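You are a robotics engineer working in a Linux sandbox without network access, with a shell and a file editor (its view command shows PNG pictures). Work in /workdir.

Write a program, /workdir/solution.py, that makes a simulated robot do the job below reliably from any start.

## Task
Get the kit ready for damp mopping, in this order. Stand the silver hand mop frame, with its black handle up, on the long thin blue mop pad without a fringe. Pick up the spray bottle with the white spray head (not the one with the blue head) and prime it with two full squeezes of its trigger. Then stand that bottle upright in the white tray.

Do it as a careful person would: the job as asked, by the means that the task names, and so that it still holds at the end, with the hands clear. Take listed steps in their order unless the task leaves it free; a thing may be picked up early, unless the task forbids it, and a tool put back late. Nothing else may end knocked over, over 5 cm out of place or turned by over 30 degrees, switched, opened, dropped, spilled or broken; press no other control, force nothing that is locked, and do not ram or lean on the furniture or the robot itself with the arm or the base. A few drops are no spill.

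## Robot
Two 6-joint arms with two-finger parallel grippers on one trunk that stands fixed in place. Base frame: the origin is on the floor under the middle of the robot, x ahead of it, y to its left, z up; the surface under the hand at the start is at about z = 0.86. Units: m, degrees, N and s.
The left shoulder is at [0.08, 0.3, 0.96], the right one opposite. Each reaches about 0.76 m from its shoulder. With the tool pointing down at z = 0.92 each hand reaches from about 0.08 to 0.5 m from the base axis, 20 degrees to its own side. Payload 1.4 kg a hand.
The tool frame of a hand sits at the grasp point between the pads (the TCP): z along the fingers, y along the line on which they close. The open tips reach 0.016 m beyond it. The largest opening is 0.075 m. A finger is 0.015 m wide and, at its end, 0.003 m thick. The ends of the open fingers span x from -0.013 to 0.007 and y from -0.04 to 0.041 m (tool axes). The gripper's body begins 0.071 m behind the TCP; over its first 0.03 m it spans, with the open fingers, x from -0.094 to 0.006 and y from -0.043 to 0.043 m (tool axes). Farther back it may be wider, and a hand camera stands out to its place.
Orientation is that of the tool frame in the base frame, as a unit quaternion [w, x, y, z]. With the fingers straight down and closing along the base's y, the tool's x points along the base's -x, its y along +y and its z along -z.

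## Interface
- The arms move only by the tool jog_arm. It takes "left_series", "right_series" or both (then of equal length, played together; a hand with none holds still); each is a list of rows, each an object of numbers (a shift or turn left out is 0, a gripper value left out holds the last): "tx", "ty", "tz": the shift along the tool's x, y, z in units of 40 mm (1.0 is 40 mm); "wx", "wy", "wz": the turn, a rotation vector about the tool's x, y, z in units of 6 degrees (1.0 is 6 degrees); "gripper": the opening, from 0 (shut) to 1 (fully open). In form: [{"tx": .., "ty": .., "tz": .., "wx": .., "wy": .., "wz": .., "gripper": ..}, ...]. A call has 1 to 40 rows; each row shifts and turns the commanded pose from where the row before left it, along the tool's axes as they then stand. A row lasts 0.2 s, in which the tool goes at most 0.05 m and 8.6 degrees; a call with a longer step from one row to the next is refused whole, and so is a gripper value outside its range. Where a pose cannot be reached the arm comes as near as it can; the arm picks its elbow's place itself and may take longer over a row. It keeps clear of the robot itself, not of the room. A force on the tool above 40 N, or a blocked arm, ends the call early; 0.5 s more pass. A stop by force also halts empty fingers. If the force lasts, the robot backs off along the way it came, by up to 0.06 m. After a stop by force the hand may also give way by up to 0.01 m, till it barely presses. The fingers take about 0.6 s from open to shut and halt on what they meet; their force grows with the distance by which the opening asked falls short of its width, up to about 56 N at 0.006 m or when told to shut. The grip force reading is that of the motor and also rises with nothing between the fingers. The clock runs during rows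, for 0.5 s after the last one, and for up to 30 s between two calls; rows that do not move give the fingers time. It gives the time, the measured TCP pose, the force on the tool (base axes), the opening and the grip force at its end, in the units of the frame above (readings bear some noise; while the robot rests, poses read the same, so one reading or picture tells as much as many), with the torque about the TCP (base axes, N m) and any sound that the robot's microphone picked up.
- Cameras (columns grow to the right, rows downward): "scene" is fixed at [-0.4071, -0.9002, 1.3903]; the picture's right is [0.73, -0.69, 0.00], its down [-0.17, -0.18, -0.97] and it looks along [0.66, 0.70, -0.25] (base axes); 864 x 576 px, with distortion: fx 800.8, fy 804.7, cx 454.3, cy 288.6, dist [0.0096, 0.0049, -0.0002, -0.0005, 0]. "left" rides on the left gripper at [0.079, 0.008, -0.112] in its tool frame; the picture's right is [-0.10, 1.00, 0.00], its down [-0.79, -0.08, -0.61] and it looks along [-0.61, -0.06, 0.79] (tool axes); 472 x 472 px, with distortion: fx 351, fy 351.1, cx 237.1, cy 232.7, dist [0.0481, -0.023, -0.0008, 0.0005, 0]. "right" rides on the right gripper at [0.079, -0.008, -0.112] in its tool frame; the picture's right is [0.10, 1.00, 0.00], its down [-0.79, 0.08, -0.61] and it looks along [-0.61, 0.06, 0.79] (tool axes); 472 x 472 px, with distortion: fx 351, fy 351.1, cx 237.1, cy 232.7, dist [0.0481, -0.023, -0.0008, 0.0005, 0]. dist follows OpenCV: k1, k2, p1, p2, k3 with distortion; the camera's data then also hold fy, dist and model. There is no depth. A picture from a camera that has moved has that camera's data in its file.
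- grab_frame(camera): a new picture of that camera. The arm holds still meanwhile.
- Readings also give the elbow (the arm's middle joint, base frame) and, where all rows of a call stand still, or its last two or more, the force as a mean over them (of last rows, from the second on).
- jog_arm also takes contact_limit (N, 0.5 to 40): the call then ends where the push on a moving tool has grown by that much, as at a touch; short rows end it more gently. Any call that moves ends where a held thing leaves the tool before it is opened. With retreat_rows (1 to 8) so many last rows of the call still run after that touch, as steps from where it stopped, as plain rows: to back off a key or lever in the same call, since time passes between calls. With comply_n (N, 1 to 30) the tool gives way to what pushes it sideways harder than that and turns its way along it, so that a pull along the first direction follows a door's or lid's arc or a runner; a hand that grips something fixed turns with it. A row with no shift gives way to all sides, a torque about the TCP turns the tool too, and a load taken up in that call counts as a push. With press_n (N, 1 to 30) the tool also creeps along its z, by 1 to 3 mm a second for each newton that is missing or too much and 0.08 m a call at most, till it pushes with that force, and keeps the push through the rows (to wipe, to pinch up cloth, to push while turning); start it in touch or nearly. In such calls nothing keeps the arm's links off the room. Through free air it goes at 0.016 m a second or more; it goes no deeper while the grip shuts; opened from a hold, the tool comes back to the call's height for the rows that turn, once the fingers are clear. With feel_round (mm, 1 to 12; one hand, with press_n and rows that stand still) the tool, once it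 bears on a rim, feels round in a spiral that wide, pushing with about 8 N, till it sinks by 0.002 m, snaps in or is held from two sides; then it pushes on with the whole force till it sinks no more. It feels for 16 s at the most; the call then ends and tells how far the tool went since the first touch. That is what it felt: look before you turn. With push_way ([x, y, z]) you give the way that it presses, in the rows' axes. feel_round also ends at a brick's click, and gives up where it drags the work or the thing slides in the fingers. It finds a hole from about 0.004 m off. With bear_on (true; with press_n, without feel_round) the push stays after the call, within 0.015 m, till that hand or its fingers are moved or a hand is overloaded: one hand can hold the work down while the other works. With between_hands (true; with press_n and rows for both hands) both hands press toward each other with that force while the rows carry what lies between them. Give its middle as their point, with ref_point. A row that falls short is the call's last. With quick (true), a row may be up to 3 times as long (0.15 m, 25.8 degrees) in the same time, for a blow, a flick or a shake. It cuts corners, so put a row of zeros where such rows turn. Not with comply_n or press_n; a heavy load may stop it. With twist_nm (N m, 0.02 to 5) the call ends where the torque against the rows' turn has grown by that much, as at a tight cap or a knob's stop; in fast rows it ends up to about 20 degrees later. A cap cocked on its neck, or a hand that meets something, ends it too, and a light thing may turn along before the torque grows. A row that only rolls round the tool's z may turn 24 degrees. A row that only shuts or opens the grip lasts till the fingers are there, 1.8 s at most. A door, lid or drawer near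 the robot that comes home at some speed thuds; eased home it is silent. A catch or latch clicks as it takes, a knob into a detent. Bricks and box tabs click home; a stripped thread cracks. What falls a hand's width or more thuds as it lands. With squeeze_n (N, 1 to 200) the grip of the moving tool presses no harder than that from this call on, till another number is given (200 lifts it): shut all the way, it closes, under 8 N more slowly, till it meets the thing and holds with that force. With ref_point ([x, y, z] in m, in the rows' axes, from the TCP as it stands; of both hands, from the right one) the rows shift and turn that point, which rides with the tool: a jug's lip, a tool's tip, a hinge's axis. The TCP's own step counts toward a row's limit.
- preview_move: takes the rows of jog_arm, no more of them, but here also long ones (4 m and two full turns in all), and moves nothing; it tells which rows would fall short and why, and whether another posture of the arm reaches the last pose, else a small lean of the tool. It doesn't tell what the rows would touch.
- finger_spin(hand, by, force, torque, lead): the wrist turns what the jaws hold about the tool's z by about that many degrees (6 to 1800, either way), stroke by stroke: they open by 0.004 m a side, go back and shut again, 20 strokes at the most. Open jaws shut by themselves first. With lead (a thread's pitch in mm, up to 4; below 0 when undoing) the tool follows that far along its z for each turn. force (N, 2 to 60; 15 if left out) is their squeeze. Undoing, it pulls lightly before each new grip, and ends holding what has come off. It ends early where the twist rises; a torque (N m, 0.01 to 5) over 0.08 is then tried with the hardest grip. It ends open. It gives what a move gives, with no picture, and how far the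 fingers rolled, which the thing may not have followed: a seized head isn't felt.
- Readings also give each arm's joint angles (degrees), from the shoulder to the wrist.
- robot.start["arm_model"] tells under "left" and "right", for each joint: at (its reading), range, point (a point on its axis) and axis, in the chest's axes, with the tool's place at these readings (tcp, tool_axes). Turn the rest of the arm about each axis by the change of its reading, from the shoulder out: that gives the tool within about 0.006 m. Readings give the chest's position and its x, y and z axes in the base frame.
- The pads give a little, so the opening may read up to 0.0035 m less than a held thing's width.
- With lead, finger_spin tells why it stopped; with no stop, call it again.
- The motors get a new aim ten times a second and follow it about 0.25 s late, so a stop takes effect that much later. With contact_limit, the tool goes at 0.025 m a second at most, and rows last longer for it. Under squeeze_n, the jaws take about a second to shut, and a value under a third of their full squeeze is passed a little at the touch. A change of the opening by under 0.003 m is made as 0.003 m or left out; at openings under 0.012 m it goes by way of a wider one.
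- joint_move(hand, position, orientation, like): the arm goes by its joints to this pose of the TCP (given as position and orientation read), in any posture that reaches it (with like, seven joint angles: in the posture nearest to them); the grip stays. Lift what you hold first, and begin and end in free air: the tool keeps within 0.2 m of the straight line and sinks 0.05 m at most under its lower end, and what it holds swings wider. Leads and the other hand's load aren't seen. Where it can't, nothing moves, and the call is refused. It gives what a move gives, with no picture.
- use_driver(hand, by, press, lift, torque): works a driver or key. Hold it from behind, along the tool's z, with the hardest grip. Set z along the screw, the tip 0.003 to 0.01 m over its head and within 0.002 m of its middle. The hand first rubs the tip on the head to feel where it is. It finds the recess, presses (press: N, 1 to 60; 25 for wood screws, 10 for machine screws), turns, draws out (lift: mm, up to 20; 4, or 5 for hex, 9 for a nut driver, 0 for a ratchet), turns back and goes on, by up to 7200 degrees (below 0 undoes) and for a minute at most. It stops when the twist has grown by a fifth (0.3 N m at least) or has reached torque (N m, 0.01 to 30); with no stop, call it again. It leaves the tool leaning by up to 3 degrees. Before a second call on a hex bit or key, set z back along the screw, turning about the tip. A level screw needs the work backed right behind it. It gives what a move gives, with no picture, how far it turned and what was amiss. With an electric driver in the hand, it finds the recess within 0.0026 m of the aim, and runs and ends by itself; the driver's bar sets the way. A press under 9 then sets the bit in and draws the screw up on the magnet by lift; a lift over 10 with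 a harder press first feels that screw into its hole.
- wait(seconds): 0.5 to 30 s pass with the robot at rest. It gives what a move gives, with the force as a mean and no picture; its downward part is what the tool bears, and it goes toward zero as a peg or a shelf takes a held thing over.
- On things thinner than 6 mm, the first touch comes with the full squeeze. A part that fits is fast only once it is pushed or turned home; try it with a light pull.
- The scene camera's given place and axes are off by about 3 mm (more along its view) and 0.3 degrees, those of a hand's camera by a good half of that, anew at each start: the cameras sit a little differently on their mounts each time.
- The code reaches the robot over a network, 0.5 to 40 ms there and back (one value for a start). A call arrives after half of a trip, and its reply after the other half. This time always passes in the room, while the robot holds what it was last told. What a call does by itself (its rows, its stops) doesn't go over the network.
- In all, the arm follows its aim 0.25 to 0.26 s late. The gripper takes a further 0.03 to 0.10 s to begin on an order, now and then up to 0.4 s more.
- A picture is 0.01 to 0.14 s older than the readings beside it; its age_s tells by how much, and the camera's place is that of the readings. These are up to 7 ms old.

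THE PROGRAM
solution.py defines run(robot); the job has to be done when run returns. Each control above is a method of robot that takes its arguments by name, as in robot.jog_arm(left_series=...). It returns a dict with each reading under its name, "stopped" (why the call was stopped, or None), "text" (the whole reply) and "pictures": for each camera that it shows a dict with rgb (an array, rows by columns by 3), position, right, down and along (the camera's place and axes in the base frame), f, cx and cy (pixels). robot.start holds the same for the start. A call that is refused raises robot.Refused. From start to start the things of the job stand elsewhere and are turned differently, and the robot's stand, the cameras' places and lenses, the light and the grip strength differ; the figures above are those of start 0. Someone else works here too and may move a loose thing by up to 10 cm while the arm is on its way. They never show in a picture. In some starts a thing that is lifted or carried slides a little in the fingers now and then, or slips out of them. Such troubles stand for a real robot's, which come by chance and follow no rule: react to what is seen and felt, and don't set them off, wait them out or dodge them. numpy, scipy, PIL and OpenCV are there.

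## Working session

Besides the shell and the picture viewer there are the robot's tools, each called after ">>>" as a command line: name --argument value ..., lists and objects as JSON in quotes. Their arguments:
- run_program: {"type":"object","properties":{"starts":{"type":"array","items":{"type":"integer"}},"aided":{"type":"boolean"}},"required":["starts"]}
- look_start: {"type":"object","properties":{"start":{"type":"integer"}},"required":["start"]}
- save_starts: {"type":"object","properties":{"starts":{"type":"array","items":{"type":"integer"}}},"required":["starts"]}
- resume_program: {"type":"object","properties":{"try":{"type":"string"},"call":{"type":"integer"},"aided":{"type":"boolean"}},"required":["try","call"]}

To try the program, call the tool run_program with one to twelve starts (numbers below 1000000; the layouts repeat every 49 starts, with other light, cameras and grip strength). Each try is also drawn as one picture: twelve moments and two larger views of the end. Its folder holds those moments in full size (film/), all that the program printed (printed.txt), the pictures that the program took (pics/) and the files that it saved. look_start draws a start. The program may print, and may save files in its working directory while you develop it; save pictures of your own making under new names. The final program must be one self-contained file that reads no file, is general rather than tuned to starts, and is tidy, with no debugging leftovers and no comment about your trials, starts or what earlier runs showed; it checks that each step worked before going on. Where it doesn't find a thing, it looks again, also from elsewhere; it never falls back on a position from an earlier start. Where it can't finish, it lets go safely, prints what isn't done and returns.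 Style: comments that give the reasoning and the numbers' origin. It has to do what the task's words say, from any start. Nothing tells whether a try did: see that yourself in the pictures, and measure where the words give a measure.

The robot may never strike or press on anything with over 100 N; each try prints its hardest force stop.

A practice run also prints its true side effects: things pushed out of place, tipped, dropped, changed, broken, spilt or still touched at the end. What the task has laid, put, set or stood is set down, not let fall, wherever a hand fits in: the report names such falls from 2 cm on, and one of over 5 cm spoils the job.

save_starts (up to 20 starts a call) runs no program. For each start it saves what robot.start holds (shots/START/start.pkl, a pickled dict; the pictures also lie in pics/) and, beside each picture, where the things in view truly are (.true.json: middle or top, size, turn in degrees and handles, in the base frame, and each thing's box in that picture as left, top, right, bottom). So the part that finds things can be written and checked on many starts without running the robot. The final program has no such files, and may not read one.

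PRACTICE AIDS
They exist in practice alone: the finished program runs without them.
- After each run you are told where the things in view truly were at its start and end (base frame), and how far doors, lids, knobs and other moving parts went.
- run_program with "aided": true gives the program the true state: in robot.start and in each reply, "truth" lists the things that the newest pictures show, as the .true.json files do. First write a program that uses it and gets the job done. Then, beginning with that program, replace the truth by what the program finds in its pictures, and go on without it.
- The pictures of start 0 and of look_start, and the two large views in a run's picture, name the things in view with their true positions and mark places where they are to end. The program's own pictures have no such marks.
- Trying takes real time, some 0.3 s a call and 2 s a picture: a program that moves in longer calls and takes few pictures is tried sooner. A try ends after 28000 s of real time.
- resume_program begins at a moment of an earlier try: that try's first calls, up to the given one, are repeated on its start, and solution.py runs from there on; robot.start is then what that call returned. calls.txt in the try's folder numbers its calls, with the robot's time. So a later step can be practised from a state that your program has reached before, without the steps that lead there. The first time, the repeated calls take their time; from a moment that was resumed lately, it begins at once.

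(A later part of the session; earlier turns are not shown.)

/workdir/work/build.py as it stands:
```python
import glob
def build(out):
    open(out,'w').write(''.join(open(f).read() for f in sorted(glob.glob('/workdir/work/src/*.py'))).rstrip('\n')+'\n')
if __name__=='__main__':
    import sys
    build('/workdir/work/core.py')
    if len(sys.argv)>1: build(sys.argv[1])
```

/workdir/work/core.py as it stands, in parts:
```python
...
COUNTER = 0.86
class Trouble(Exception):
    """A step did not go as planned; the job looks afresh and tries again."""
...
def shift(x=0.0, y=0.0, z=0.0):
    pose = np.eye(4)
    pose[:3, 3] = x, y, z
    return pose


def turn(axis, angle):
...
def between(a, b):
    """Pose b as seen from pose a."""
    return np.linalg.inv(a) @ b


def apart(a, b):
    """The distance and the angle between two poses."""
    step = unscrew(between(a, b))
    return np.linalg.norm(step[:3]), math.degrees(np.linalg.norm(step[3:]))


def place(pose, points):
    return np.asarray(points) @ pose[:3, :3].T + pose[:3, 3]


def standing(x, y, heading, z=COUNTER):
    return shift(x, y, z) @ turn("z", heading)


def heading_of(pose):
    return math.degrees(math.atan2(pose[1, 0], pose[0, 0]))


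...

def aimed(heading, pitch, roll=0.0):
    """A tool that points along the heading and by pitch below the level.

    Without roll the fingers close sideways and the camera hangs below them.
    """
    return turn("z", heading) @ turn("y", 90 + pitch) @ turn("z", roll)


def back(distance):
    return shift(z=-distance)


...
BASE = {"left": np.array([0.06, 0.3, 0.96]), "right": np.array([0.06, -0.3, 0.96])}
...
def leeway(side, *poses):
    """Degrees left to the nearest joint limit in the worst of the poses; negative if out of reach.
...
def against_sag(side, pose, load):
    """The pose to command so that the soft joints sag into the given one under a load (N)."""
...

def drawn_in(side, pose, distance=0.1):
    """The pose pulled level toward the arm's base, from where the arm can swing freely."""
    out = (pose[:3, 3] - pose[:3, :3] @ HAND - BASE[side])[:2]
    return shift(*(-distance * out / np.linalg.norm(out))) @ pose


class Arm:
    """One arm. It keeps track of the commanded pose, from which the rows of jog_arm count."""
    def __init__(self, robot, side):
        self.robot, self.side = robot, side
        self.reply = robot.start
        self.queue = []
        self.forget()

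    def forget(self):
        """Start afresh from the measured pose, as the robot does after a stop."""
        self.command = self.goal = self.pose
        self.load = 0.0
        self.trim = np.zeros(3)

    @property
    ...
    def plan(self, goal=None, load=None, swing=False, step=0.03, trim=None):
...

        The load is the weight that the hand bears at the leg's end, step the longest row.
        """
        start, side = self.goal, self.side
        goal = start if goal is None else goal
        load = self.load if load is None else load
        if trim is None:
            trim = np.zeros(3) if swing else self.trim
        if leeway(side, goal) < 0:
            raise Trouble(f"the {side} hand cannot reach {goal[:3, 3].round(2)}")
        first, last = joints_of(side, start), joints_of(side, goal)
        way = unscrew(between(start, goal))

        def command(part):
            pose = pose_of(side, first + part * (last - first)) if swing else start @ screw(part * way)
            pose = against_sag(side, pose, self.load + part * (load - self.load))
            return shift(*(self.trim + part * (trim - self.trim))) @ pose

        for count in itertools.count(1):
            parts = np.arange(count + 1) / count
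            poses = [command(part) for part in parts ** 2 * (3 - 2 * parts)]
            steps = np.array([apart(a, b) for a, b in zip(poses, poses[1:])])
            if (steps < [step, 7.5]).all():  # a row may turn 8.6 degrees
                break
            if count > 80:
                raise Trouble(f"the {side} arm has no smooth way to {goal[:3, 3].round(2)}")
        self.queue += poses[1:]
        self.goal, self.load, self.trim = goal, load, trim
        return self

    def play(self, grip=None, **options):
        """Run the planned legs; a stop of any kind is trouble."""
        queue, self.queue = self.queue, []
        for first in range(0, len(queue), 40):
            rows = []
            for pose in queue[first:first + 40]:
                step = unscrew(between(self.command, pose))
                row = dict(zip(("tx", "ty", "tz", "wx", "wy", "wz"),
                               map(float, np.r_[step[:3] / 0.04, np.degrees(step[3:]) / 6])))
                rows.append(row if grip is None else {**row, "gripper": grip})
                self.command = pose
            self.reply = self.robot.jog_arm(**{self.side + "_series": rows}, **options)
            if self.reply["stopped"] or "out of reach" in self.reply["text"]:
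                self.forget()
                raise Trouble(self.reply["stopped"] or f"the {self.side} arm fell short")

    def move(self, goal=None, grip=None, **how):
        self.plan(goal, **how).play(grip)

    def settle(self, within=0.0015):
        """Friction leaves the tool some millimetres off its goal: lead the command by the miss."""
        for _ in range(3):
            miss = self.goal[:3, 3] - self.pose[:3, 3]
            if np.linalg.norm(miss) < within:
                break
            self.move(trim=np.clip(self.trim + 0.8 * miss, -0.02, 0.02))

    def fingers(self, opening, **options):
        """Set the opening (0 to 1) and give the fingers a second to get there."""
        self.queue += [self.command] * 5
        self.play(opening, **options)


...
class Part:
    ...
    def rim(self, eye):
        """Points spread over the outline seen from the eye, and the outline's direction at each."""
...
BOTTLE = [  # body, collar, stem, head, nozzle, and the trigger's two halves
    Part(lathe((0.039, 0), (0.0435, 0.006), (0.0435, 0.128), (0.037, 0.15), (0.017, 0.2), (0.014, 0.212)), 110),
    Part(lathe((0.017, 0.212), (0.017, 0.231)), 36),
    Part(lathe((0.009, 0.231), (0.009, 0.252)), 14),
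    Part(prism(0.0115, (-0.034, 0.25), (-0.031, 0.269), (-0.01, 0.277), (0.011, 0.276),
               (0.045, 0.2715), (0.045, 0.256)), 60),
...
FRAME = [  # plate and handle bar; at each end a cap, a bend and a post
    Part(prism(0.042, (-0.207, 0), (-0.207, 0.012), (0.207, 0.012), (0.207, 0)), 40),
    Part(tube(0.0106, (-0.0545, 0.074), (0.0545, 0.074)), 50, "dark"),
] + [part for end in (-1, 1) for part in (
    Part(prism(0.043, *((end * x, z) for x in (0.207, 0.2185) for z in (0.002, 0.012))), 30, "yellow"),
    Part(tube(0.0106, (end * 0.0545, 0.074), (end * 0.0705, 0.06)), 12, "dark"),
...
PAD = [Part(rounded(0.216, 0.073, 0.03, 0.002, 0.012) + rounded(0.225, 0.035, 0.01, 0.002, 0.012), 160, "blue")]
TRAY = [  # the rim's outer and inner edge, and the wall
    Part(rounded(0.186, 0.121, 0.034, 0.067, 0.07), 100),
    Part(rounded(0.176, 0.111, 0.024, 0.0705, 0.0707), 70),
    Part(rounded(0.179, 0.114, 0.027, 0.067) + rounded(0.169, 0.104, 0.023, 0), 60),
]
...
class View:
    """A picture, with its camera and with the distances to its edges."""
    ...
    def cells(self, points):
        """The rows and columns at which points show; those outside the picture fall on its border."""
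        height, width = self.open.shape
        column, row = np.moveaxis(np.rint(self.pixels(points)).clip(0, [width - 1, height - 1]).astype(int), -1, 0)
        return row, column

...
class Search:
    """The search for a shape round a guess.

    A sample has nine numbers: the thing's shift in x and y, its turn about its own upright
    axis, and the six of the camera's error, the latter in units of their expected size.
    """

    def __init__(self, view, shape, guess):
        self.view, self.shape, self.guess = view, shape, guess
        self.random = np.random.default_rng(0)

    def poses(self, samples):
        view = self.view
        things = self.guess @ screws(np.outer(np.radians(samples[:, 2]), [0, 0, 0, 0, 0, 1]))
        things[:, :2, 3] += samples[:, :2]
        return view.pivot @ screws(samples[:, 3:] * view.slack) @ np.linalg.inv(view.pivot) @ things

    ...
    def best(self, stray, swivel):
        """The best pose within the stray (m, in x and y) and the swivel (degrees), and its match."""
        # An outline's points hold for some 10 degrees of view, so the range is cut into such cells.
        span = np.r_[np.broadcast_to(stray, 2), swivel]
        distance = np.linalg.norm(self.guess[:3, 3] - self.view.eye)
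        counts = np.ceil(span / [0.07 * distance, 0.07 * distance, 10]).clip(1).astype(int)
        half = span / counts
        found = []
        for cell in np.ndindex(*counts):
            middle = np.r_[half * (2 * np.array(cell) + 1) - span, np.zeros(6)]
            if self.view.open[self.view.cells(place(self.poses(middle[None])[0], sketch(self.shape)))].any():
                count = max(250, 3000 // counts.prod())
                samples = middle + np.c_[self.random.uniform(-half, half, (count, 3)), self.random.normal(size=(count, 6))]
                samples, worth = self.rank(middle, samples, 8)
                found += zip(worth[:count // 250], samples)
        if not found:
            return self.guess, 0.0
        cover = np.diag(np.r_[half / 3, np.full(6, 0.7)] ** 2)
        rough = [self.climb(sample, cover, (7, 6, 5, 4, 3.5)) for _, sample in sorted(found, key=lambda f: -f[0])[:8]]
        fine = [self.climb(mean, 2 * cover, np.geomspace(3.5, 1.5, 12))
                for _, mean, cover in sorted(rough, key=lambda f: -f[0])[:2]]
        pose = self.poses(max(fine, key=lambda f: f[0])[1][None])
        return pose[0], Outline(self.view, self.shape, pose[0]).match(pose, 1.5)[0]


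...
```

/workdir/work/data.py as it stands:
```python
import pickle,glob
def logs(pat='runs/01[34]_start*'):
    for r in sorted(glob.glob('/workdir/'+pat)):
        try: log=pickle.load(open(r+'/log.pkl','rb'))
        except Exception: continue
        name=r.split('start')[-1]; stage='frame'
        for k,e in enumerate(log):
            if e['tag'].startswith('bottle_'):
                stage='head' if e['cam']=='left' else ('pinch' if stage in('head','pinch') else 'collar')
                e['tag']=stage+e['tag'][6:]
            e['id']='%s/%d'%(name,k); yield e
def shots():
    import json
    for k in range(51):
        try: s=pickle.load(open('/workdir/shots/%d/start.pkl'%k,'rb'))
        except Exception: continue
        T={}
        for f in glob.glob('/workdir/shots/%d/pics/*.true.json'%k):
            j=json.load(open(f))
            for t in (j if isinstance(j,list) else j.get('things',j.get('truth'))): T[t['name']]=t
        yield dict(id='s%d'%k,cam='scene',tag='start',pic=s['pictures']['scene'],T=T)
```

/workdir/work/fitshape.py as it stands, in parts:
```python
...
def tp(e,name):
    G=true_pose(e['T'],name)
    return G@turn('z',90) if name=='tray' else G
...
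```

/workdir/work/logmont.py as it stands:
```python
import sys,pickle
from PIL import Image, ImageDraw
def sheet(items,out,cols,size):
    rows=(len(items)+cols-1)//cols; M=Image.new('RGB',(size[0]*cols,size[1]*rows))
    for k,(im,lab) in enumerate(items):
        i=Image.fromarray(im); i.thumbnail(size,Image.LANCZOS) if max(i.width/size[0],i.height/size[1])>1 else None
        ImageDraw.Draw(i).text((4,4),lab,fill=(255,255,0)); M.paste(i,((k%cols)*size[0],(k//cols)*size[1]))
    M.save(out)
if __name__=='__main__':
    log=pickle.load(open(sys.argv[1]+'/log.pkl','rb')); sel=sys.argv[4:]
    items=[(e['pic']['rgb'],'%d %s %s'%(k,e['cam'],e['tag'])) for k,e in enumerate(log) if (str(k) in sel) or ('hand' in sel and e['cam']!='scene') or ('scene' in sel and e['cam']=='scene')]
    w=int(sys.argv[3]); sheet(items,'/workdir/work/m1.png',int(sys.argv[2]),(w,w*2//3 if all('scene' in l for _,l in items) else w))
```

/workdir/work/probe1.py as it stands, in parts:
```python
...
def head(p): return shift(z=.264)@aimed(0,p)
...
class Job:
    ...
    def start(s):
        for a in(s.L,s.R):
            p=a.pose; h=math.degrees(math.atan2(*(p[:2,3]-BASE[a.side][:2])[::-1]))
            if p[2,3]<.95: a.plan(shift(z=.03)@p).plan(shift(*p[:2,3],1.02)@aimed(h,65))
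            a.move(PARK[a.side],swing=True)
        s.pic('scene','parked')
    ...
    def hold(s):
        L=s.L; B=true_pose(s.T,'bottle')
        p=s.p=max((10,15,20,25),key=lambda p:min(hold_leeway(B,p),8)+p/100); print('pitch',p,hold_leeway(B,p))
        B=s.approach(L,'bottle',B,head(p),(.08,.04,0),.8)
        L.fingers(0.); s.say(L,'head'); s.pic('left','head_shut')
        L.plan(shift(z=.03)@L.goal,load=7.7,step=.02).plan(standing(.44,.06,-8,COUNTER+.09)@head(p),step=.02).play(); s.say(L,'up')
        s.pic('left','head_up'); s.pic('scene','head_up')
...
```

View /workdir/work/m1.png

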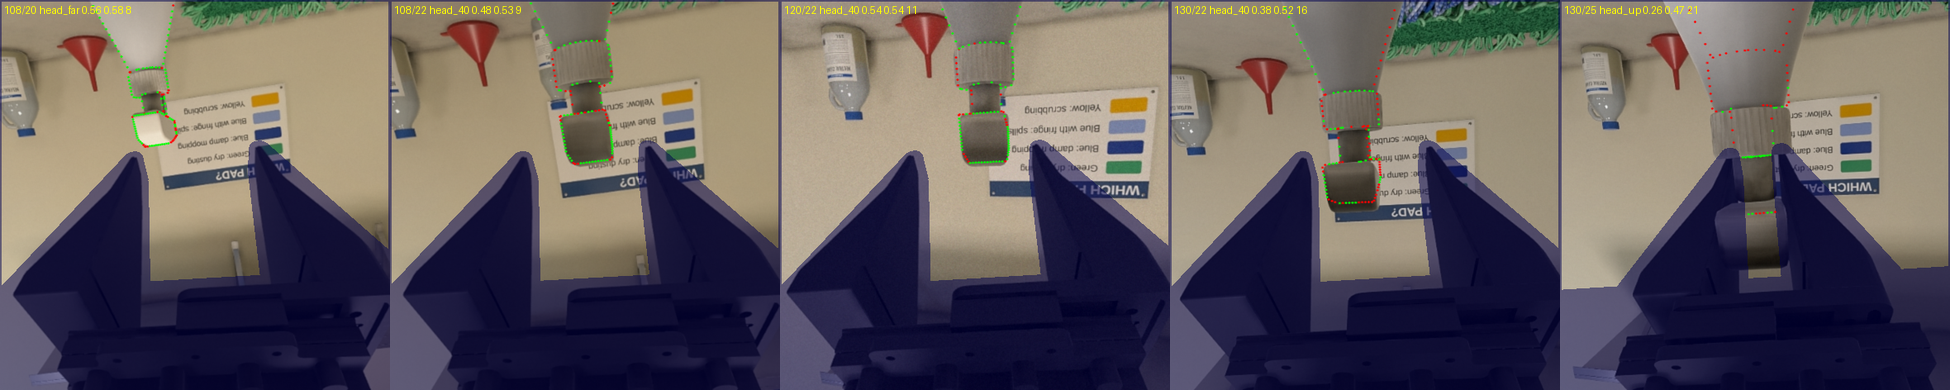

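```bash
cd /workdir; grep -h -E " up | over tray| in tray|^tray|^turn|^pitch" runs/014_*/dev.txt | cut -c1-110 | head -48; python3 - <<'E'
import sys; sys.path.insert(0,'work')
from core import *
from probe1 import head, collar, true_pose
import data
from fitshape import tp
pinch=shift(.013,0,.2215)@aimed(90,0)@back(.004)
for z in(.045,):
  for a in(-20,-10,0,10):
    print('z',z,'a',a)
    for x in(.40,.44,.48,.52):
        s=''
        for y in(-.1,-.05,0,.05,.1,.15):
            B=standing(x,y,a,COUNTER+z); H=B@head(25)
            s+=' | %3.0f %3.0f %3.0f'%(leeway('left',H),leeway('right',B@pinch,B@pinch@back(.09),drawn_in('right',B@pinch@back(.09),.08)),1000*apart(H,against_sag('left',H,7.7))[0])
        print(x,s)
r=[]
for e in data.shots():
    try: r.append(np.r_[tp(e,'tray')[:2,3],heading_of(tp(e,'tray'))%180,tp(e,'bottle')[:2,3]])
    except KeyError: pass
r=np.array(r); print(r.min(0),r.max(0),(r[:,:2]-r[:,3:]).min(0),(r[:,:2]-r[:,3:]).max(0))
E
```

```text
turn 15 [0.5  0.01] 0 14 14 12
pitch 25 17.043903451902167
l 91.8 up miss [ 7.4 -6.2 -4.9] lead 63 gap 0.0235 51.1 
tray 11.8 [0.514 0.296 1.131] -29.999999999999996
l 125.8 over tray miss [ 1.8 -0.1  4.7] lead 50 gap 0.0232 51.4 
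l 129.2 in tray miss [4.3 0.1 0.2] lead 3 gap 0.0232 50.7 
turn 5 [0.54 0.05] -10 14 15 14
pitch 25 12.440152219085965
l 99.2 up miss [ 5.3 -3.7 -7.8] lead 63 gap 0.0231 51.4 
tray 11.8 [0.486 0.364 1.131] -29.999999999999996
l 132.7 over tray miss [-0.3 -1.7 -2.6] lead 45 gap 0.0231 51.0 
l 136.1 in tray miss [ 1.   0.6 -4.7] lead 2 gap 0.0231 50.9 
turn 5 [0.54 0.15] 5 14 12 14
pitch 25 19.224081608730042
l 99.5 up miss [ 6.5 -3.9 -3.1] lead 63 gap 0.0234 51.0 
tray 11.95 [0.46  0.468 1.131] -15.000000000000002
l 130.5 over tray miss [ 2.3 -2.3  2.6] lead 46 gap 0.0232 50.5 
l 133.7 in tray miss [ 4.5  1.6 -1.4] lead 4 gap 0.0232 50.7 
turn 10 [0.559 0.05 ] -5 14 14 16
pitch 20 12.525980104410488
l 96.0 up miss [ 6.5 -4.7 -2.7] lead 64 gap 0.0233 58.8 
tray 10.88936594151414 [0.524 0.322 1.131] -29.999999999999996
l 126.1 over tray miss [ 0.5 -3.6 -1.2] lead 56 gap 0.023 57.7 
l 129.5 in tray miss [ 4.2 -2.5  0.6] lead 3 gap 0.023 57.9 
turn 10 [0.5  0.01] -5 14 16 12
pitch 25 14.962437345732042
l 92.4 up miss [  7.3  -3.4 -11. ] lead 65 gap 0.0234 55.1 
turn 15 [0.507 0.01 ] 0 14 14 13
pitch 25 14.391416579356445
l 88.1 up miss [10.  -5.5 -2.6] lead 61 gap 0.0222 59.7 
tray 10.571315099324542 [0.501 0.257 1.131] 29.999999999999996
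l 125.0 over tray miss [ 1.8 -4.2 -0.1] lead 49 gap 0.0223 59.8 
l 128.1 in tray miss [ 5.2 -5.1  3.2] lead 4 gap 0.0223 59.8 
turn 5 [0.54 0.05] -10 14 15 14
pitch 25 12.536117088532032
l 97.4 up miss [ 7.1 -3.4 -4.4] lead 60 gap 0.0231 53.9 
tray 11.95 [0.497 0.406 1.131] -15.000000000000002
l 128.8 over tray miss [0.4 0.  1. ] lead 51 gap 0.0231 53.9 
l 132.3 in tray miss [ 3.1  0.9 -2.7] lead 2 gap 0.0231 53.1 
turn 15 [0.56 0.09] 0 14 13 14
z 0.045 a -20
0.4  |  13   8  63 |  18  18  63 |  22  29  63 |  25  34  63 |  27  31  63 |  28  28  64
0.44  |   9   9  68 |  16  18  67 |  20  28  67 |  23  31  67 |  25  29  67 |  26  26  67
0.48  | -90  10   0 |  12  18  72 |  17  26  71 |  20  28  71 |  22  25  71 |  24  22  70
0.52  | -90  11   0 |   6  18  75 |  13  26  75 |  17  24  75 |  19  21  74 |  21  18  73
z 0.045 a -10
0.4  |   8 -117  55 |  15   6  55 |  20  16  56 |  23  25  56 |  26  30  58 |  28  27  60
0.44  | -90  -2   0 |  13   7  60 |  18  15  61 |  22  23  61 |  24  27  63 |  26  24  64
0.48  | -90  -1   0 |   9   7  65 |  15  14  66 |  19  21  66 |  22  23  67 |  24  20  68
0.52  | -90   0   0 | -90   7   0 |  11  14  70 |  16  20  71 |  19  18  71 |  21  15  72
z 0.045 a 0
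0.4  | -90 -115   0 |  10 -115  48 |  17   4  48 |  21  12  49 |  24  20  51 |  27  24  53
0.44  | -90 -111   0 |   7 -112  52 |  15   4  53 |  19  11  54 |  23  18  56 |  25  21  58
0.48  | -90 -90   0 | -90 -90   0 |  12   3  58 |  17  10  59 |  20  16  61 |  23  16  63
0.52  | -90 -90   0 | -90 -90   0 |   6   3  62 |  13   9  64 |  17  14  66 |  20   9  67
z 0.045 a 10
0.4  | -90 -111   0 | -90 -111   0 |  12 -111  42 |  18   2  42 |  22   8  43 |  25  14  46
0.44  | -90 -90   0 | -90 -90   0 |   9 -90  46 |  16   0  47 |  20   6  48 |  23  12  51
0.48  | -90 -90   0 | -90 -90   0 |   3 -90  50 |  13  -1  52 |  18   5  54 |  21  10  56
0.52  | -90 -90   0 | -90 -90   0 | -90 -90   0 |   9  -1  56 |  15   4  58 |  18 -90  61
[ 0.431  0.198 73.     0.5   -0.14 ] [  0.57    0.476 112.      0.6     0.16 ] [-0.119  0.257] [-0.01   0.411]
```

```bash
cd /workdir; python3 - <<'E'
s=open('work/src/10_geom.py').read()
s=s.replace('''def aimed(heading''','''def upright(pose, height):
    """A seen pose put straight on the counter, keeping the place of its point at that height."""
    return standing(*place(pose, (0, 0, height))[:2], heading_of(pose))


def aimed(heading''')
s=s.replace('''        self.reply = robot.start
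        self.queue = []
        self.forget()
''','''        self.reply = robot.start
        self.forget()
''').replace('''        self.load = 0.0
        self.trim = np.zeros(3)
''','''        self.queue, self.load, self.trim = [], 0.0, np.zeros(3)
''')
s=s.replace('''        if leeway(side, goal) < 0:
            raise''','''        if leeway(side, goal) < 0:
            self.cancel()
            raise''').replace('''            if count > 80:
                raise''','''            if count > 80:
                self.cancel()
                raise''')
s=s.replace('''        self.queue += poses[1:]
''','''        if not self.queue:
            self.before = self.goal, self.load, self.trim
        self.queue += poses[1:]
''').replace('''    def play(self, grip=None, **options):
        """Run the planned legs; a stop of any kind is trouble."""
''','''    def cancel(self):
        """Drop the legs that are planned but not yet run."""
        if self.queue:
            self.goal, self.load, self.trim = self.before
            self.queue = []

    def play(self, grip=None):
        """Run the planned legs. A stop is trouble, and so is falling short, unless the fingers
        are at work: then a held thing may keep the hand a few degrees off its aim."""
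''').replace('''rows}, **options)
            if self.reply["stopped"] or "out of reach" in self.reply["text"]:''','''rows})
            if self.reply["stopped"] or (grip is None and "out of reach" in self.reply["text"]):''')
s=s.replace('''    def fingers(self, opening, **options):
        """Set the opening (0 to 1) and give the fingers a second to get there."""
        self.queue += [self.command] * 5
        self.play(opening, **options)
''','''    def fingers(self, opening):
        """Set the opening (0 to 1) during the planned legs, and give it a second more."""
        self.queue += (self.queue or [self.command])[-1:] * 5
        self.play(opening)
''')
open('work/src/10_geom.py','w').write(s)

s=open('work/src/30_vision.py').read()
s=s.replace('''    def __init__(self, view, shape, guess):
        self.view, self.shape, self.guess = view, shape, guess
''','''    def __init__(self, view, shape, guess, doubt=1.0):
        self.view, self.shape, self.guess, self.slack = view, shape, guess, doubt * view.slack
''').replace("samples[:, 3:] * view.slack","samples[:, 3:] * self.slack")
s=s.replace('''latter in units of their expected size.
''','''latter in units of their expected size. The doubt
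    is the part of that error which the guess does not hold already.
''').replace("[0])[:8]]","[0])[:10]]").replace("[0])[:2]]","[0])[:3]]")
s=s.rstrip('\n')+'''


def has_white_head(view, bottle):
    """The other bottle's head is blue; in a white one blue and red stay close in any light."""
    red, _, blue = view.shade[view.cells(place(bottle, [(x, 0, 0.264) for x in (-0.02, 0, 0.02)]))].T
    return np.median(blue - red) < 0.25


'''
open('work/src/30_vision.py','w').write(s)
E
cat > work/src/40_plans.py <<'E'
# ---------------------------------------------------------------------------
# Where to grip and where to carry. A grip is the tool's pose as seen from the thing.
# ---------------------------------------------------------------------------

HANDLE, COLLAR, HEAD = 0.074, 0.2215, 0.264  # heights of the places that are gripped
WEIGHT = {"frame": 4.7, "bottle": 7.7}  # N
PAD_TOP, TRAY_FLOOR = 0.01, 0.004
HALF_SIZE = {"pad": (0.225, 0.073), "tray": (0.186, 0.121), "frame": (0.22, 0.043)}
BOTTLE_RADIUS = 0.0435
OVER_RIM = 0.095  # the tray's rim is 0.07 high, and a loaded arm may be 0.015 lower than meant
LONGEST_LEAD = 0.066  # an arm that sags about 0.08 m below its command counts as blocked

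# The trigger's front and the collar's back are 0.062 apart, and 0.048 when it is squeezed home.
# The right hand comes from the side and shuts on both, so the squeeze does not push the bottle.
PINCH = shift(0.0135, 0, COLLAR) @ aimed(90, 0) @ back(0.004)


def handle_grip(pitch):
    """Across the frame's handle bar, slanting down from the robot's side."""
    return shift(z=HANDLE) @ aimed(-90, pitch, -90)


def collar_grip(slant):
    """Level on the bottle's collar, from behind it and by the slant to one side."""
    return shift(z=COLLAR) @ aimed(-slant, 0) @ back(0.005)


def head_grip(pitch):
    """On the spray head from behind and above, which leaves collar and trigger to the other hand."""
    return shift(z=HEAD) @ aimed(0, pitch)


def ease(side, tool, standoff):
    """The leeway of a grip with its way in and a lift; more than 12 degrees is no better."""
    return min(12, leeway(side, tool, tool @ back(standoff), shift(z=0.04) @ tool))


def overload(tool):
    """By how many millimetres the left arm would sag too far with the bottle."""
    return 1000 * max(0, apart(tool, against_sag("left", tool, WEIGHT["bottle"]))[0] - LONGEST_LEAD)


def clear_way(things, start, end):
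    """Whether the bottle's foot keeps 0.03 m off the pad and the tray, or at least as far as it is."""
    spots = start[:3, 3] + np.linspace(0, 1, 5)[:, None] * (end - start)[:3, 3]
    for name in ("pad", "tray"):
        beyond = np.abs(place(np.linalg.inv(things[name]), spots)[:, :2]) - HALF_SIZE[name]
        room = np.linalg.norm(beyond.clip(0), axis=1) - BOTTLE_RADIUS
        if room[-1] < 0.03 or room.min() < min(0.03, room[0] - 0.002):
            return False
    return True


def plan_handle(frame, pad):
    """The steepest grip with which the right hand reaches both the frame and the pad."""
    def worth(pitch):
        return min(6, *(ease("right", pose @ handle_grip(pitch), 0.1) for pose in (frame, pad))) + pitch / 100
    return handle_grip(max(range(25, 51, 5), key=worth))


def plan_hold(bottle):
    """The leeway of the left hand's best grip on the head, and that grip."""
    room, pitch = max((ease("left", bottle @ head_grip(pitch), 0.08) + pitch / 10, pitch) for pitch in (10, 18, 25))
    return room - pitch / 10, head_grip(pitch)


def plan_turn(bottle, things, nearest, sides):
    """The hand, grip and new stand with which the bottle is turned for the left hand to hold.

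    Where one turn cannot do that, the plan brings the nozzle as near to straight ahead as it can.
    """
    # Up to 45 degrees of slant the fingers miss the trigger; from the front it passes between them.
    picks = [(side, collar_grip(slant), 0.1 * min(abs(slant), 60), ease(side, bottle @ collar_grip(slant), 0.09))
             for side in sides for slant in (*range(-45, 46, 5), 180)]
    picks = [pick for pick in picks if pick[3] > 3]
    x, y = bottle[:2, 3]
    spots = [spot for spot in itertools.product(np.arange(max(x, nearest), nearest - 0.001, -0.02), y + 0.02 * np.arange(-6, 9))
             if clear_way(things, bottle, standing(*spot, 0))]
    stands = [standing(*spot, heading) for spot in spots for heading in (-90, -60, -40, *range(-25, 26, 5), 40, 60, 90)]
    merits = [max(plan_hold(stand)[0], -10) - 0.05 * abs(heading_of(stand)) - 15 * apart(stand, bottle)[0] for stand in stands]
    best, plan = -math.inf, None
    for k in np.argsort(merits)[::-1]:
        if merits[k] + 6 < best:
            break
        for side, grip, cost, room in picks:
            room = min(room, ease(side, stands[k] @ grip, 0.07))
            if room > 3 and merits[k] + room / 2 - cost > best:
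                best, plan = merits[k] + room / 2 - cost, (side, grip, stands[k])
    if plan is None:
        raise Trouble("no hand can turn the bottle where it stands")
    return plan


def plan_priming(bottle, things, grip):
    """Where to hold the bottle so that both hands are at ease: low, where the counter is free."""
    def worth(pose):
        low = pose[2, 3] < COUNTER + OVER_RIM / 2
        if low and not clear_way(things, bottle, pose):
            return -math.inf
        pinch = pose @ PINCH
        room = min(12, leeway("left", pose @ grip), leeway("right", pinch, drawn_in("right", pinch @ back(0.09))))
        return room + 4 * low - overload(pose @ grip) - 10 * apart(pose, bottle)[0]
    return max((standing(x, y, heading, COUNTER + lift) for x in (0.44, 0.47) for y in np.arange(-0.1, 0.15, 0.02)
                for heading in range(-20, 6, 5) for lift in (0.045, OVER_RIM)), key=worth)


def plan_stand(tray, grip):
    """The bottle's stand in the tray: near the middle, and easy for the loaded left arm."""
    def worth(stand):
        high = shift(z=OVER_RIM) @ stand @ grip
        along, across = between(tray, stand)[:2, 3]
        return (min(ease("left", stand @ grip, 0.08), leeway("left", high)) - overload(high)
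                - 20 * abs(along) - 100 * abs(across) - 0.02 * abs(heading_of(stand) + 10))
    return max((standing(*place(tray, (along, across, 0))[:2], heading, COUNTER + TRAY_FLOOR)
                for along in (-0.08, -0.04, 0, 0.04, 0.08) for across in (-0.02, 0, 0.02)
                for heading in range(-45, 46, 15)), key=worth)


E
cat > work/src/50_job.py <<'E'
# ---------------------------------------------------------------------------
# The job. Each round looks first and then does what is still missing.
# ---------------------------------------------------------------------------

SHAPES = {"frame": FRAME, "pad": PAD, "bottle": BOTTLE, "tray": TRAY}
GRIPPED_AT = {"frame": HANDLE, "pad": 0, "bottle": COLLAR, "tray": 0}
FOUND = 0.36  # a thing in sight matches by 0.45 to 0.7, an outline on other things by 0.3 at most
ROUNDS = 7

# At rest the arms are out of the scene camera's way. The lookouts show the counter to a hand's camera.
REST = {"left": shift(0.22, 0.42, 1.07) @ aimed(30, 60), "right": shift(0.22, -0.42, 1.07) @ aimed(-30, 60)}
LOOKOUTS = {
    "ahead right": ("right", shift(0.25, -0.3, 1.12) @ aimed(0, 65)),
    "across right": ("right", shift(0.24, -0.2, 1.14) @ aimed(35, 55)),
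    "far across right": ("right", shift(0.25, -0.1, 1.14) @ aimed(55, 50)),
    "ahead left": ("left", shift(0.25, 0.3, 1.12) @ aimed(0, 65)),
    "across left": ("left", shift(0.24, 0.2, 1.14) @ aimed(-35, 55)),
}
BEST_SEEN_FROM = {
    "frame": ("ahead right", "across right", "across left"),
    "pad": ("ahead right", "across right", "across left"),
    "bottle": ("across right", "across left", "ahead left", "ahead right"),
    "tray": ("ahead left", "far across right", "across right", "across left"),
}


class Job:
    def __init__(self, robot):
        self.robot = robot
        self.arms = {side: Arm(robot, side) for side in ("left", "right")}
        self.things = {}  # where each thing was last seen
        self.held = {}  # for a hand that holds something: the thing, and the tool's pose where it stood
        self.nearest = None  # from this x on the counter is known to be there
        self.squeezes = 0
        self.setbacks = 0

    # Looking

    def view(self, camera):
        reply = self.robot.grab_frame(camera=camera)
        if camera == "scene":
            return View(reply["pictures"][camera])
        arm = self.arms[camera]
        arm.reply = reply
        return View(reply["pictures"][camera], arm.pose, arm.gap)

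    def views(self, name):
        """Pictures that may show a thing: the scene camera's, and a free hand's from the lookouts.

        After every second setback a hand looks first, in case the scene camera has misled.
        """
        lookouts = [LOOKOUTS[key] for key in BEST_SEEN_FROM[name] if LOOKOUTS[key][0] not in self.held]
        lookouts.insert(self.setbacks % 2, None)
        for lookout in lookouts + [None]:
            if lookout is None:
                yield self.view("scene")
            else:
                side, pose = lookout
                self.arms[side].move(pose, 1.0, swing=True)
                view = self.view(side)
                self.arms[side].move(REST[side], swing=True)
                yield view

    def spot(self, view, name):
        """The thing's pose anywhere on the counter within the arms' reach, or None."""
        search = Search(view, SHAPES[name], standing(0.55, 0, 90))
        if name != "bottle":
            pose, match = search.best((0.25, 0.65), 90)
            return pose if match > FOUND else None
        # The bottle is round: first its place, then its heading.
        pose, _ = search.best((0.25, 0.65), 10)
        pose, match = Search(view, BOTTLE, upright(pose, COLLAR)).best(0.025, 180)
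        return pose if match > FOUND and has_white_head(view, pose) else None

    def note(self, name, pose):
        pose = upright(pose, GRIPPED_AT[name])
        if name != "bottle" and heading_of(pose) < 0:  # these look the same from both ends
            pose = pose @ turn("z", 180)
        self.things[name] = pose
        return pose

    def find(self, name):
        for view in self.views(name):
            pose = self.spot(view, name)
            if pose is not None:
                return self.note(name, pose)
        raise Trouble(f"the {name} is not to be seen")

    def follow(self, arm, name, guess, afresh=False):
        """The thing's pose as the hand's camera has it, with the hand's own error in it.

        The hand's pose is read some degrees off, so only this tells where the fingers must go.
        From one look to the next that error changes little.
        """
        view = self.view(arm.side)
        pose, match = (guess, 0) if afresh else Search(view, SHAPES[name], guess, 0.5).best(0.005, 4)
        if match < FOUND + 0.08:
            pose, match = Search(view, SHAPES[name], guess).best(0.05, 20)
        if match < FOUND:
            raise Trouble(f"the {name} is not where it was")
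        return pose

    # Taking and setting down

    def sight(self, arm, name, thing, grip, opening):
        """Swing to a good hand's length short of the grip, and look from there."""
        arm.move(drawn_in(arm.side, thing @ grip @ back(0.09)), opening, swing=True)
        return self.follow(arm, name, thing, afresh=True)

    def steer(self, arm, name, thing, grip, within):
        """Bring the tool to the grip by eye; gives the thing's pose as last seen."""
        for _ in range(5):
            arm.move(thing @ grip, step=0.02)
            arm.settle(within / 2)
            before, thing = thing, self.follow(arm, name, thing)
            if apart(before @ grip, thing @ grip)[0] > 0.035:
                raise Trouble(f"the {name} has moved")
            miss = between(thing @ grip, arm.pose)[:3, 3]
            if np.linalg.norm(miss * (1, 1, 0.5)) < within:  # the depth matters less
                return thing
        raise Trouble(f"the {arm.side} hand does not get into line with the {name}")

    def close_in(self, arm, name, thing, grip, within):
        for standoff, allowed in ((0.085, 0.02), (0.04, within + 0.001), (0, within)):
            thing = self.steer(arm, name, thing, grip @ back(standoff), allowed)
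        return thing

    def take(self, arm, name, thing, grip, width):
        """Grip a thing in sight. Gives the lean that the hand's error lends to it as it stands."""
        thing = self.close_in(arm, name, thing, grip, 0.004)
        arm.fingers(0.0)
        if not width - 0.005 < arm.gap < width + 0.003:  # the pads give by up to 0.0035
            raise Trouble(f"the fingers have not got the {name} right")
        self.held[arm.side] = name, arm.goal
        return between(upright(thing, GRIPPED_AT[name]), thing)

    def grip_now(self, arm, name, grip):
        """How the thing sits in the fingers, where it may have slid."""
        seen, match = Search(self.view(arm.side), SHAPES[name], arm.pose @ np.linalg.inv(grip), 0.8).best(0.01, 5)
        return between(seen, arm.pose) if match > FOUND else grip

    def put_down(self, arm, tool):
        """Lower a held thing and ease off the arm's lift, so that it sinks until the thing is borne."""
        arm.plan(shift(z=-0.002) @ tool, step=0.012).plan(load=0, step=0.02).play()
        if arm.pose[2, 3] > tool[2, 3] + 0.025:
            raise Trouble("something is in the way below")
        arm.move(arm.pose, trim=np.zeros(3))  # no strain is left to flick the thing when the fingers open
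        arm.fingers(0.85)
        del self.held[arm.side]
        arm.move(arm.goal @ back(0.08), step=0.015)

    def rest(self, arm):
        arm.plan(drawn_in(arm.side, arm.goal)).plan(REST[arm.side], swing=True).play()

    def rise(self):
        """From the start, low among the things, straight up and then to rest."""
        for side, arm in self.arms.items():
            x, y, z = arm.pose[:3, 3]
            if z < COUNTER + 0.1:
                outward = math.degrees(math.atan2(y - BASE[side][1], x - BASE[side][0]))
                arm.plan(shift(z=0.03) @ arm.pose).plan(shift(x, y, COUNTER + 0.16) @ aimed(outward, 65))
            arm.move(REST[side], swing=True)

    def withdraw(self, arm):
        """Open the hand and back out the way it points, as far as the arm can."""
        arm.fingers(1.0)
        if arm.goal[0, 3] > 0.3:
            for distance in (0.08, 0.05, 0.02):
                if leeway(arm.side, arm.goal @ back(distance)) > 0:
                    arm.move(arm.goal @ back(distance), step=0.015)
                    break
            if leeway(arm.side, drawn_in(arm.side, arm.goal)) > 0:
                arm.plan(drawn_in(arm.side, arm.goal))
        arm.move(REST[arm.side], swing=True)

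    def still_holds(self, arm):
        arm.reply = self.robot.wait(seconds=0.5)
        if arm.gap < 0.012:  # all that is gripped is wider
            self.held.pop(arm.side, None)
        return arm.side in self.held

    def clear_hands(self):
        """Put what is still held back where it stood, and bring both hands to rest."""
        for arm in sorted(self.arms.values(), key=lambda arm: arm.side in self.held):
            for _ in range(3):
                try:
                    if self.still_holds(arm):
                        name, home = self.held[arm.side]
                        lift = min(OVER_RIM, max(0.03, arm.pose[2, 3] - home[2, 3]))
                        arm.plan(shift(z=home[2, 3] + lift - arm.goal[2, 3]) @ arm.goal, load=WEIGHT[name])
                        arm.plan(shift(z=lift) @ home, step=0.02)
                        self.put_down(arm, home)
                    self.withdraw(arm)
                    break
                except (Trouble, self.robot.Refused) as trouble:
                    print(f"While clearing the {arm.side} hand: {trouble}")

    # The frame

    def frame_and_pad(self):
        """The pad's pose as seen from the frame. Both come from one picture, so that its error drops out."""
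        for view in self.views("frame"):
            frame = self.spot(view, "frame")
            if frame is None:
                continue
            frame = frame @ turn("z", 180 * (heading_of(frame) < 0))
            pad, match = Search(view, PAD, frame @ shift(z=-PAD_TOP), 0.2).best(0.05, 15)
            pad = pad if match > FOUND else self.spot(view, "pad")
            if pad is not None:
                self.note("frame", frame)
                self.note("pad", pad)
                return between(upright(frame, 0), upright(pad, 0))
        return between(self.find("frame"), self.find("pad"))

    def seat_frame(self):
        """True if the frame stands on the pad; if not, it is put there."""
        offset = self.frame_and_pad()
        ends = place(np.linalg.inv(offset), [(end * HALF_SIZE["frame"][0], 0, 0) for end in (-1, 1)])
        # The pad is as long as the frame and 0.03 wider on each side.
        if abs(ends[:, 0].mean()) < 0.025 and np.abs(ends[:, 1]).max() < 0.025:
            return True
        arm, frame, pad = self.arms["right"], self.things["frame"], self.things["pad"]
        if self.nearest is None:
            self.nearest = frame[0, 3]
        bottle = self.find("bottle")
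        grip = plan_handle(frame, pad)
        frame = self.sight(arm, "frame", frame, grip, 1.0)
        lean = self.take(arm, "frame", frame, grip, 0.022)
        frame = upright(arm.goal @ np.linalg.inv(lean @ grip), HANDLE)
        if np.linalg.norm(offset[:2, 3]) < 0.06:  # a short way is better known than the pad's place
            goal = frame @ offset
            goal = goal @ turn("z", 180 * (heading_of(goal) < 0))
        else:
            goal = shift(z=PAD_TOP) @ pad
        self.carry_frame(arm, lean @ grip, frame, goal, bottle)
        moved, match = Search(self.view("scene"), PAD, pad).best(0.12, 30)
        if match > FOUND and apart(moved, pad)[0] > 0.035:
            goal, frame = shift(z=PAD_TOP) @ self.note("pad", moved), goal
            self.carry_frame(arm, lean @ grip, frame, goal, bottle)
        tool = goal @ lean @ self.grip_now(arm, "frame", grip)
        arm.move(shift(z=0.025) @ tool, step=0.015)
        arm.settle(0.004)
        self.put_down(arm, tool)
        self.rest(arm)
        return False

    def carry_frame(self, arm, grip, start, goal, bottle):
        """Carry the frame low to over its goal, far enough to the right for its end to pass the bottle."""
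        (x, y), high = goal[:2, 3], COUNTER + 0.04
        if min(start[0, 3], x) - 0.1 < bottle[0, 3] < max(start[0, 3], x) + 0.1:
            y = min(y, bottle[1, 3] - HALF_SIZE["frame"][0] - BOTTLE_RADIUS - 0.045)
        arm.plan(standing(*start[:2, 3], heading_of(start), high) @ grip, load=WEIGHT["frame"], step=0.02)
        for spot in ((start[0, 3], y), (x, y), goal[:2, 3]):
            arm.plan(standing(*spot, heading_of(goal), high) @ grip, step=0.02)
        arm.play()

    # The bottle

    def turn_bottle(self, bottle):
        """Turn the bottle by its collar so that the left hand can get behind its head."""
        nearest = np.clip(self.nearest or bottle[0, 3], 0.44, max(0.44, bottle[0, 3]))
        side, grip, _ = plan_turn(bottle, self.things, nearest, ("right", "left"))
        arm = self.arms[side]
        seen = self.sight(arm, "bottle", bottle, grip, 0.8)
        _, grip, stand = plan_turn(self.note("bottle", seen), self.things, nearest, (side,))
        lean = self.take(arm, "bottle", seen, grip, 0.0335)
        tool = stand @ lean @ grip
        # One call for all of it: level and loaded, the wrist sags too far to pause on the way.
        arm.plan(shift(z=0.03) @ arm.goal, load=WEIGHT["bottle"], step=0.025).plan(shift(z=0.025) @ tool, step=0.025)
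        self.put_down(arm, tool)
        seen = self.follow(arm, "bottle", stand @ lean, afresh=True)
        self.rest(arm)
        return self.note("bottle", seen)

    def pick_up_bottle(self, bottle):
        """Get the bottle's head into the left hand; gives the grip, with the hand's error in it."""
        arm = self.arms["left"]
        for _ in range(4):
            room, grip = plan_hold(bottle)
            if room > 5:
                seen = self.sight(arm, "bottle", bottle, grip, 0.8)
                bottle = self.note("bottle", seen)
                room, grip = plan_hold(bottle)
                if room > 3:
                    return self.take(arm, "bottle", seen, grip, 0.024) @ grip
                arm.move(REST["left"], swing=True)
            bottle = self.turn_bottle(bottle)
        raise Trouble("the left hand cannot get behind the bottle")

    def prime(self, grip):
        left, right = self.arms["left"], self.arms["right"]
        tool = plan_priming(self.things["bottle"], self.things, grip) @ grip
        left.plan(shift(z=tool[2, 3] - left.goal[2, 3]) @ left.goal, load=WEIGHT["bottle"], step=0.02)
        left.plan(tool, step=0.02).play()
        for _ in range(4):
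            try:
                bottle = self.sight(right, "bottle", left.pose @ np.linalg.inv(grip), PINCH, 1.0)
                bottle = self.close_in(right, "bottle", bottle, PINCH, 0.003)
                self.squeeze(right)
                if self.squeezes < 2:
                    self.steer(right, "bottle", bottle, PINCH, 0.003)
                    self.squeeze(right)
            except Trouble as trouble:
                print(f"Priming: {trouble}")
            self.withdraw(right)
            if not self.still_holds(left):
                raise Trouble("the bottle has left the fingers")
            if self.squeezes >= 2:
                return
        raise Trouble("the trigger does not go home")

    def squeeze(self, arm):
        """One stroke. The collar's finger stays put as the trigger gives, so the hand follows by half the stroke."""
        pinch = arm.goal
        arm.plan(pinch @ shift(y=0.006)).fingers(0.0)
        full = "click" in arm.reply["text"] or 0.046 < arm.gap < 0.0495
        self.squeezes += full
        arm.plan(pinch).fingers(1.0)
        if not full:
            raise Trouble("that was no full squeeze")

    def stand_in_tray(self, grip):
        arm = self.arms["left"]
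        tray = self.find("tray")
        for _ in range(3):
            tool = plan_stand(tray, grip) @ grip
            high = shift(z=OVER_RIM) @ tool
            arm.plan(shift(z=high[2, 3] - arm.goal[2, 3]) @ arm.goal, load=WEIGHT["bottle"], step=0.02)
            arm.plan(high, step=0.02).play()
            before, tray = tray, self.find("tray")
            if np.linalg.norm((tray - before)[:2, 3]) < 0.03:
                self.put_down(arm, tool)
                self.rest(arm)
                return
        raise Trouble("the tray does not stay in one place")

    def serve_bottle(self):
        """True if the bottle stands primed in the tray; if not, what is missing is done."""
        tray, bottle = self.find("tray"), self.find("bottle")
        # Only an upright bottle is found, and its middle is 0.04 inside or outside the tray's rim.
        if self.squeezes >= 2 and (np.abs(between(tray, bottle)[:2, 3]) < HALF_SIZE["tray"]).all():
            return True
        grip = self.pick_up_bottle(bottle)
        if self.squeezes < 2:
            self.prime(grip)
        self.stand_in_tray(grip)
        return False

    def achieve(self, step):
        """Repeat a step until it finds its work done."""
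        for _ in range(ROUNDS):
            try:
                if step():
                    return True
            except (Trouble, self.robot.Refused) as trouble:
                print(f"Looking again, since {trouble}")
                self.setbacks += 1
                self.clear_hands()
        return False


def run(robot):
    job = Job(robot)
    job.achieve(lambda: job.rise() or True)
    if not job.achieve(job.seat_frame):
        print("Not done: the frame is not on the pad, and the bottle is neither primed nor in the tray.")
    elif not job.achieve(job.serve_bottle):
        print(f"Not done: the bottle does not stand in the tray; it has had {job.squeezes} of 2 squeezes.")
    elif not job.achieve(job.seat_frame):
        print("Not done: the frame is no longer on the pad.")
    else:
        print("Done: the frame stands on the pad, and the primed bottle in the tray.")
E
sed -i 's/def drawn_in(side, pose, distance=0.1)/def drawn_in(side, pose, distance=0.08)/' work/src/10_geom.py
python3 work/build.py
cat > work/t6.py <<'E'
import sys; sys.path.insert(0,'/workdir/work')
from core import *
import data, time
from fitshape import tp
np.set_printoptions(precision=2,suppress=True,linewidth=170)
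rng=np.random.default_rng(int(sys.argv[1])); D=float(sys.argv[1])>0
for e in data.shots():
    try: th={n:upright(tp(e,n),0) for n in('bottle','pad','tray','frame')}
    except KeyError: print(e['id'],'missing'); continue
    B=th['bottle']; t=time.process_time()
    if D:
        for _ in range(50):
            a=rng.uniform(0,6.3); B=shift(.1*np.cos(a),.1*np.sin(a))@th['bottle']@turn('z',rng.uniform(-30,30))
            if clear_way(th,B,B): break
    s='%s B %s'%(e['id'],B[:2,3]); bad=False
    g=plan_handle(th['frame'],th['pad']); r=min(ease('right',p@g,.1) for p in(th['frame'],th['pad'])); s+=' h%.0f'%r; bad|=r<5
    try:
        for k in range(4):
            room,grip=plan_hold(B)
            if room>5: break
            side,g,st=plan_turn(B,th,np.clip(th['frame'][0,3],.44,max(.44,B[0,3])),('right','left'))
            r=min(ease(side,B@g,.09),ease(side,st@g,.07)); far=leeway(side,drawn_in(side,B@g@back(.09)))
            s+=' | %s sl %.0f r%.0f far%.0f -> %s %.0f'%(side[0],math.degrees(math.atan2(-g[1,2],g[0,2])),r,far,st[:2,3],heading_of(st)); B=st; bad|=r<7 or k>0 or far<3
        P=plan_priming(B,th,grip); r=min(leeway('left',P@grip),leeway('right',P@PINCH,drawn_in('right',P@PINCH@back(.09)))); S=plan_stand(th['tray'],grip)
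        s+=' | hold %.0f p%.0f | prime %s %.0f r%.0f ov%.0f | tray r%.0f ov%.0f %.1fs'%(room,-math.degrees(math.asin(grip[2,2])),P[:3,3],heading_of(P),r,overload(P@grip),ease('left',S@grip,.08),overload(shift(z=OVER_RIM)@S@grip),time.process_time()-t)
        bad|=room<8 or r<8 or P[2,3]>.93
    except Trouble as x: s+=' TROUBLE '+str(x); bad=True
    if bad or e['id'] in('s0','s1'): print(s)
E
export OMP_NUM_THREADS=1 OPENBLAS_NUM_THREADS=1; (python3 work/t6.py 1 > /tmp/a.txt 2>&1 &); python3 work/t6.py 0; sleep 15; echo; cat /tmp/a.txt
```

```text
s0 B [0.55 0.06] h12 | r sl 5 r12 far15 -> [0.55 0.06] 5 | hold 12 p18 | prime [0.47 0.04 0.91] -5 r14 ov0 | tray r12 ov0 0.3s
s1 B [0.6  0.01] h12 | r sl 10 r12 far14 -> [0.6  0.01] 0 | hold 12 p10 | prime [0.44 0.02 0.91] -5 r12 ov0 | tray r12 ov0 0.4s
s17 B [ 0.55 -0.04] h12 | r sl 15 r12 far14 -> [ 0.55 -0.04] 0 | hold 12 p10 | prime [0.44 0.02 0.95] -5 r12 ov0 | tray r12 ov0 0.3s
s21 B [ 0.55 -0.14] h12 | r sl 25 r12 far12 -> [ 0.51 -0.06] 5 | hold 12 p10 | prime [0.44 0.02 0.95] -5 r12 ov0 | tray r12 ov0 0.4s
s23 B [0.55 0.06] h4 | r sl 5 r12 far15 -> [0.55 0.06] -5 | hold 12 p25 | prime [0.47 0.06 0.91] -5 r17 ov0 | tray r12 ov0 0.3s
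s33 B [ 0.55 -0.04] h7 | r sl 15 r12 far14 -> [ 0.55 -0.04] 0 | hold 12 p10 | prime [0.44 0.02 0.95] -5 r12 ov0 | tray r12 ov0 0.3s

s0 B [0.45 0.05] h12 | r sl 25 r9 far9 -> [0.45 0.05] 15 | hold 12 p25 | prime [0.44 0.06 0.91] -15 r23 ov0 | tray r12 ov0 0.2s
s1 B [0.66 0.09] h12 | l sl 180 r10 far22 -> [ 0.48 -0.03] 90 | r sl 15 r12 far16 -> [ 0.48 -0.03] 0 | hold 12 p18 | prime [0.44 0.   0.91] -10 r15 ov0 | tray r12 ov0 0.5s
s5 B [0.65 0.09] h12 | r sl 40 r5 far30 -> [0.55 0.11] 25 | hold 12 p18 | prime [0.47 0.1  0.91] 0 r16 ov0 | tray r12 ov0 0.3s
s13 B [0.68 0.07] h12 TROUBLE no hand can turn the bottle where it stands
s17 B [ 0.65 -0.06] h12 | r sl 30 r8 far10 -> [ 0.57 -0.02] 5 | hold 12 p10 | prime [0.44 0.02 0.95] -5 r12 ov0 | tray r12 ov0 0.3s
s19 B [0.64 0.16] h12 | l sl 45 r4 far4 -> [0.64 0.16] 0 | hold 12 p18 | prime [0.47 0.14 0.91] 5 r15 ov0 | tray r12 ov0 0.4s
s21 B [ 0.45 -0.16] h12 | r sl 10 r12 far12 -> [ 0.45 -0.14] -10 | hold 12 p10 | prime [0.44 0.02 0.95] -5 r12 ov0 | tray r12 ov0 0.2s
s23 B [0.45 0.05] h4 | r sl -0 r12 far24 -> [0.45 0.05] 0 | hold 12 p25 | prime [0.44 0.04 0.91] -15 r22 ov0 | tray r12 ov0 0.2s
s27 B [0.7  0.02] h12 | r sl 30 r6 far32 -> [0.6 0. ] 0 | hold 12 p10 | prime [0.44 0.02 0.91] -5 r12 ov0 | tray r12 ov0 0.4s
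s29 B [0.7  0.03] h12 | r sl 40 r5 far32 -> [0.54 0.01] 15 | hold 12 p10 | prime [0.44 0.   0.91] -10 r15 ov2 | tray r12 ov0 0.3s
s31 B [0.64 0.01] h10 | r sl 40 r6 far16 -> [0.54 0.01] 15 | hold 12 p10 | prime [0.44 0.   0.91] -10 r15 ov2 | tray r12 ov0 0.5s
s32 B [ 0.45 -0.07] h12 | r sl 30 r6 far8 -> [ 0.45 -0.07] 10 | hold 12 p10 | prime [ 0.44 -0.02  0.91] -10 r12 ov2 | tray r12 ov0 0.2s
s33 B [ 0.45 -0.06] h7 | r sl 25 r11 far15 -> [ 0.45 -0.06] 10 | hold 12 p10 | prime [0.44 0.02 0.95] -5 r12 ov0 | tray r12 ov0 0.2s
s38 B [0.63 0.07] h12 | r sl 45 r6 far28 -> [0.57 0.03] 20 | hold 8 p10 | prime [0.44 0.02 0.91] -5 r12 ov0 | tray r12 ov0 0.3s
s39 B [0.65 0.08] h12 | r sl 45 r6 far31 -> [0.57 0.08] 25 | hold 12 p10 | prime [0.44 0.06 0.91] -5 r18 ov0 | tray r12 ov0 0.3s
s40 B [0.64 0.1 ] h12 | l sl 180 r3 far22 -> [0.48 0.02] 90 | r sl 5 r12 far12 -> [0.48 0.02] 0 | hold 12 p25 | prime [0.47 0.02 0.91] -10 r17 ov0 | tray r12 ov0 0.6s
s48 B [0.59 0.2 ] h12 | r sl 45 r5 far32 -> [0.53 0.1 ] 25 | hold 12 p18 | prime [0.47 0.1  0.91] 0 r16 ov0 | tray r12 ov0 0.4s
```

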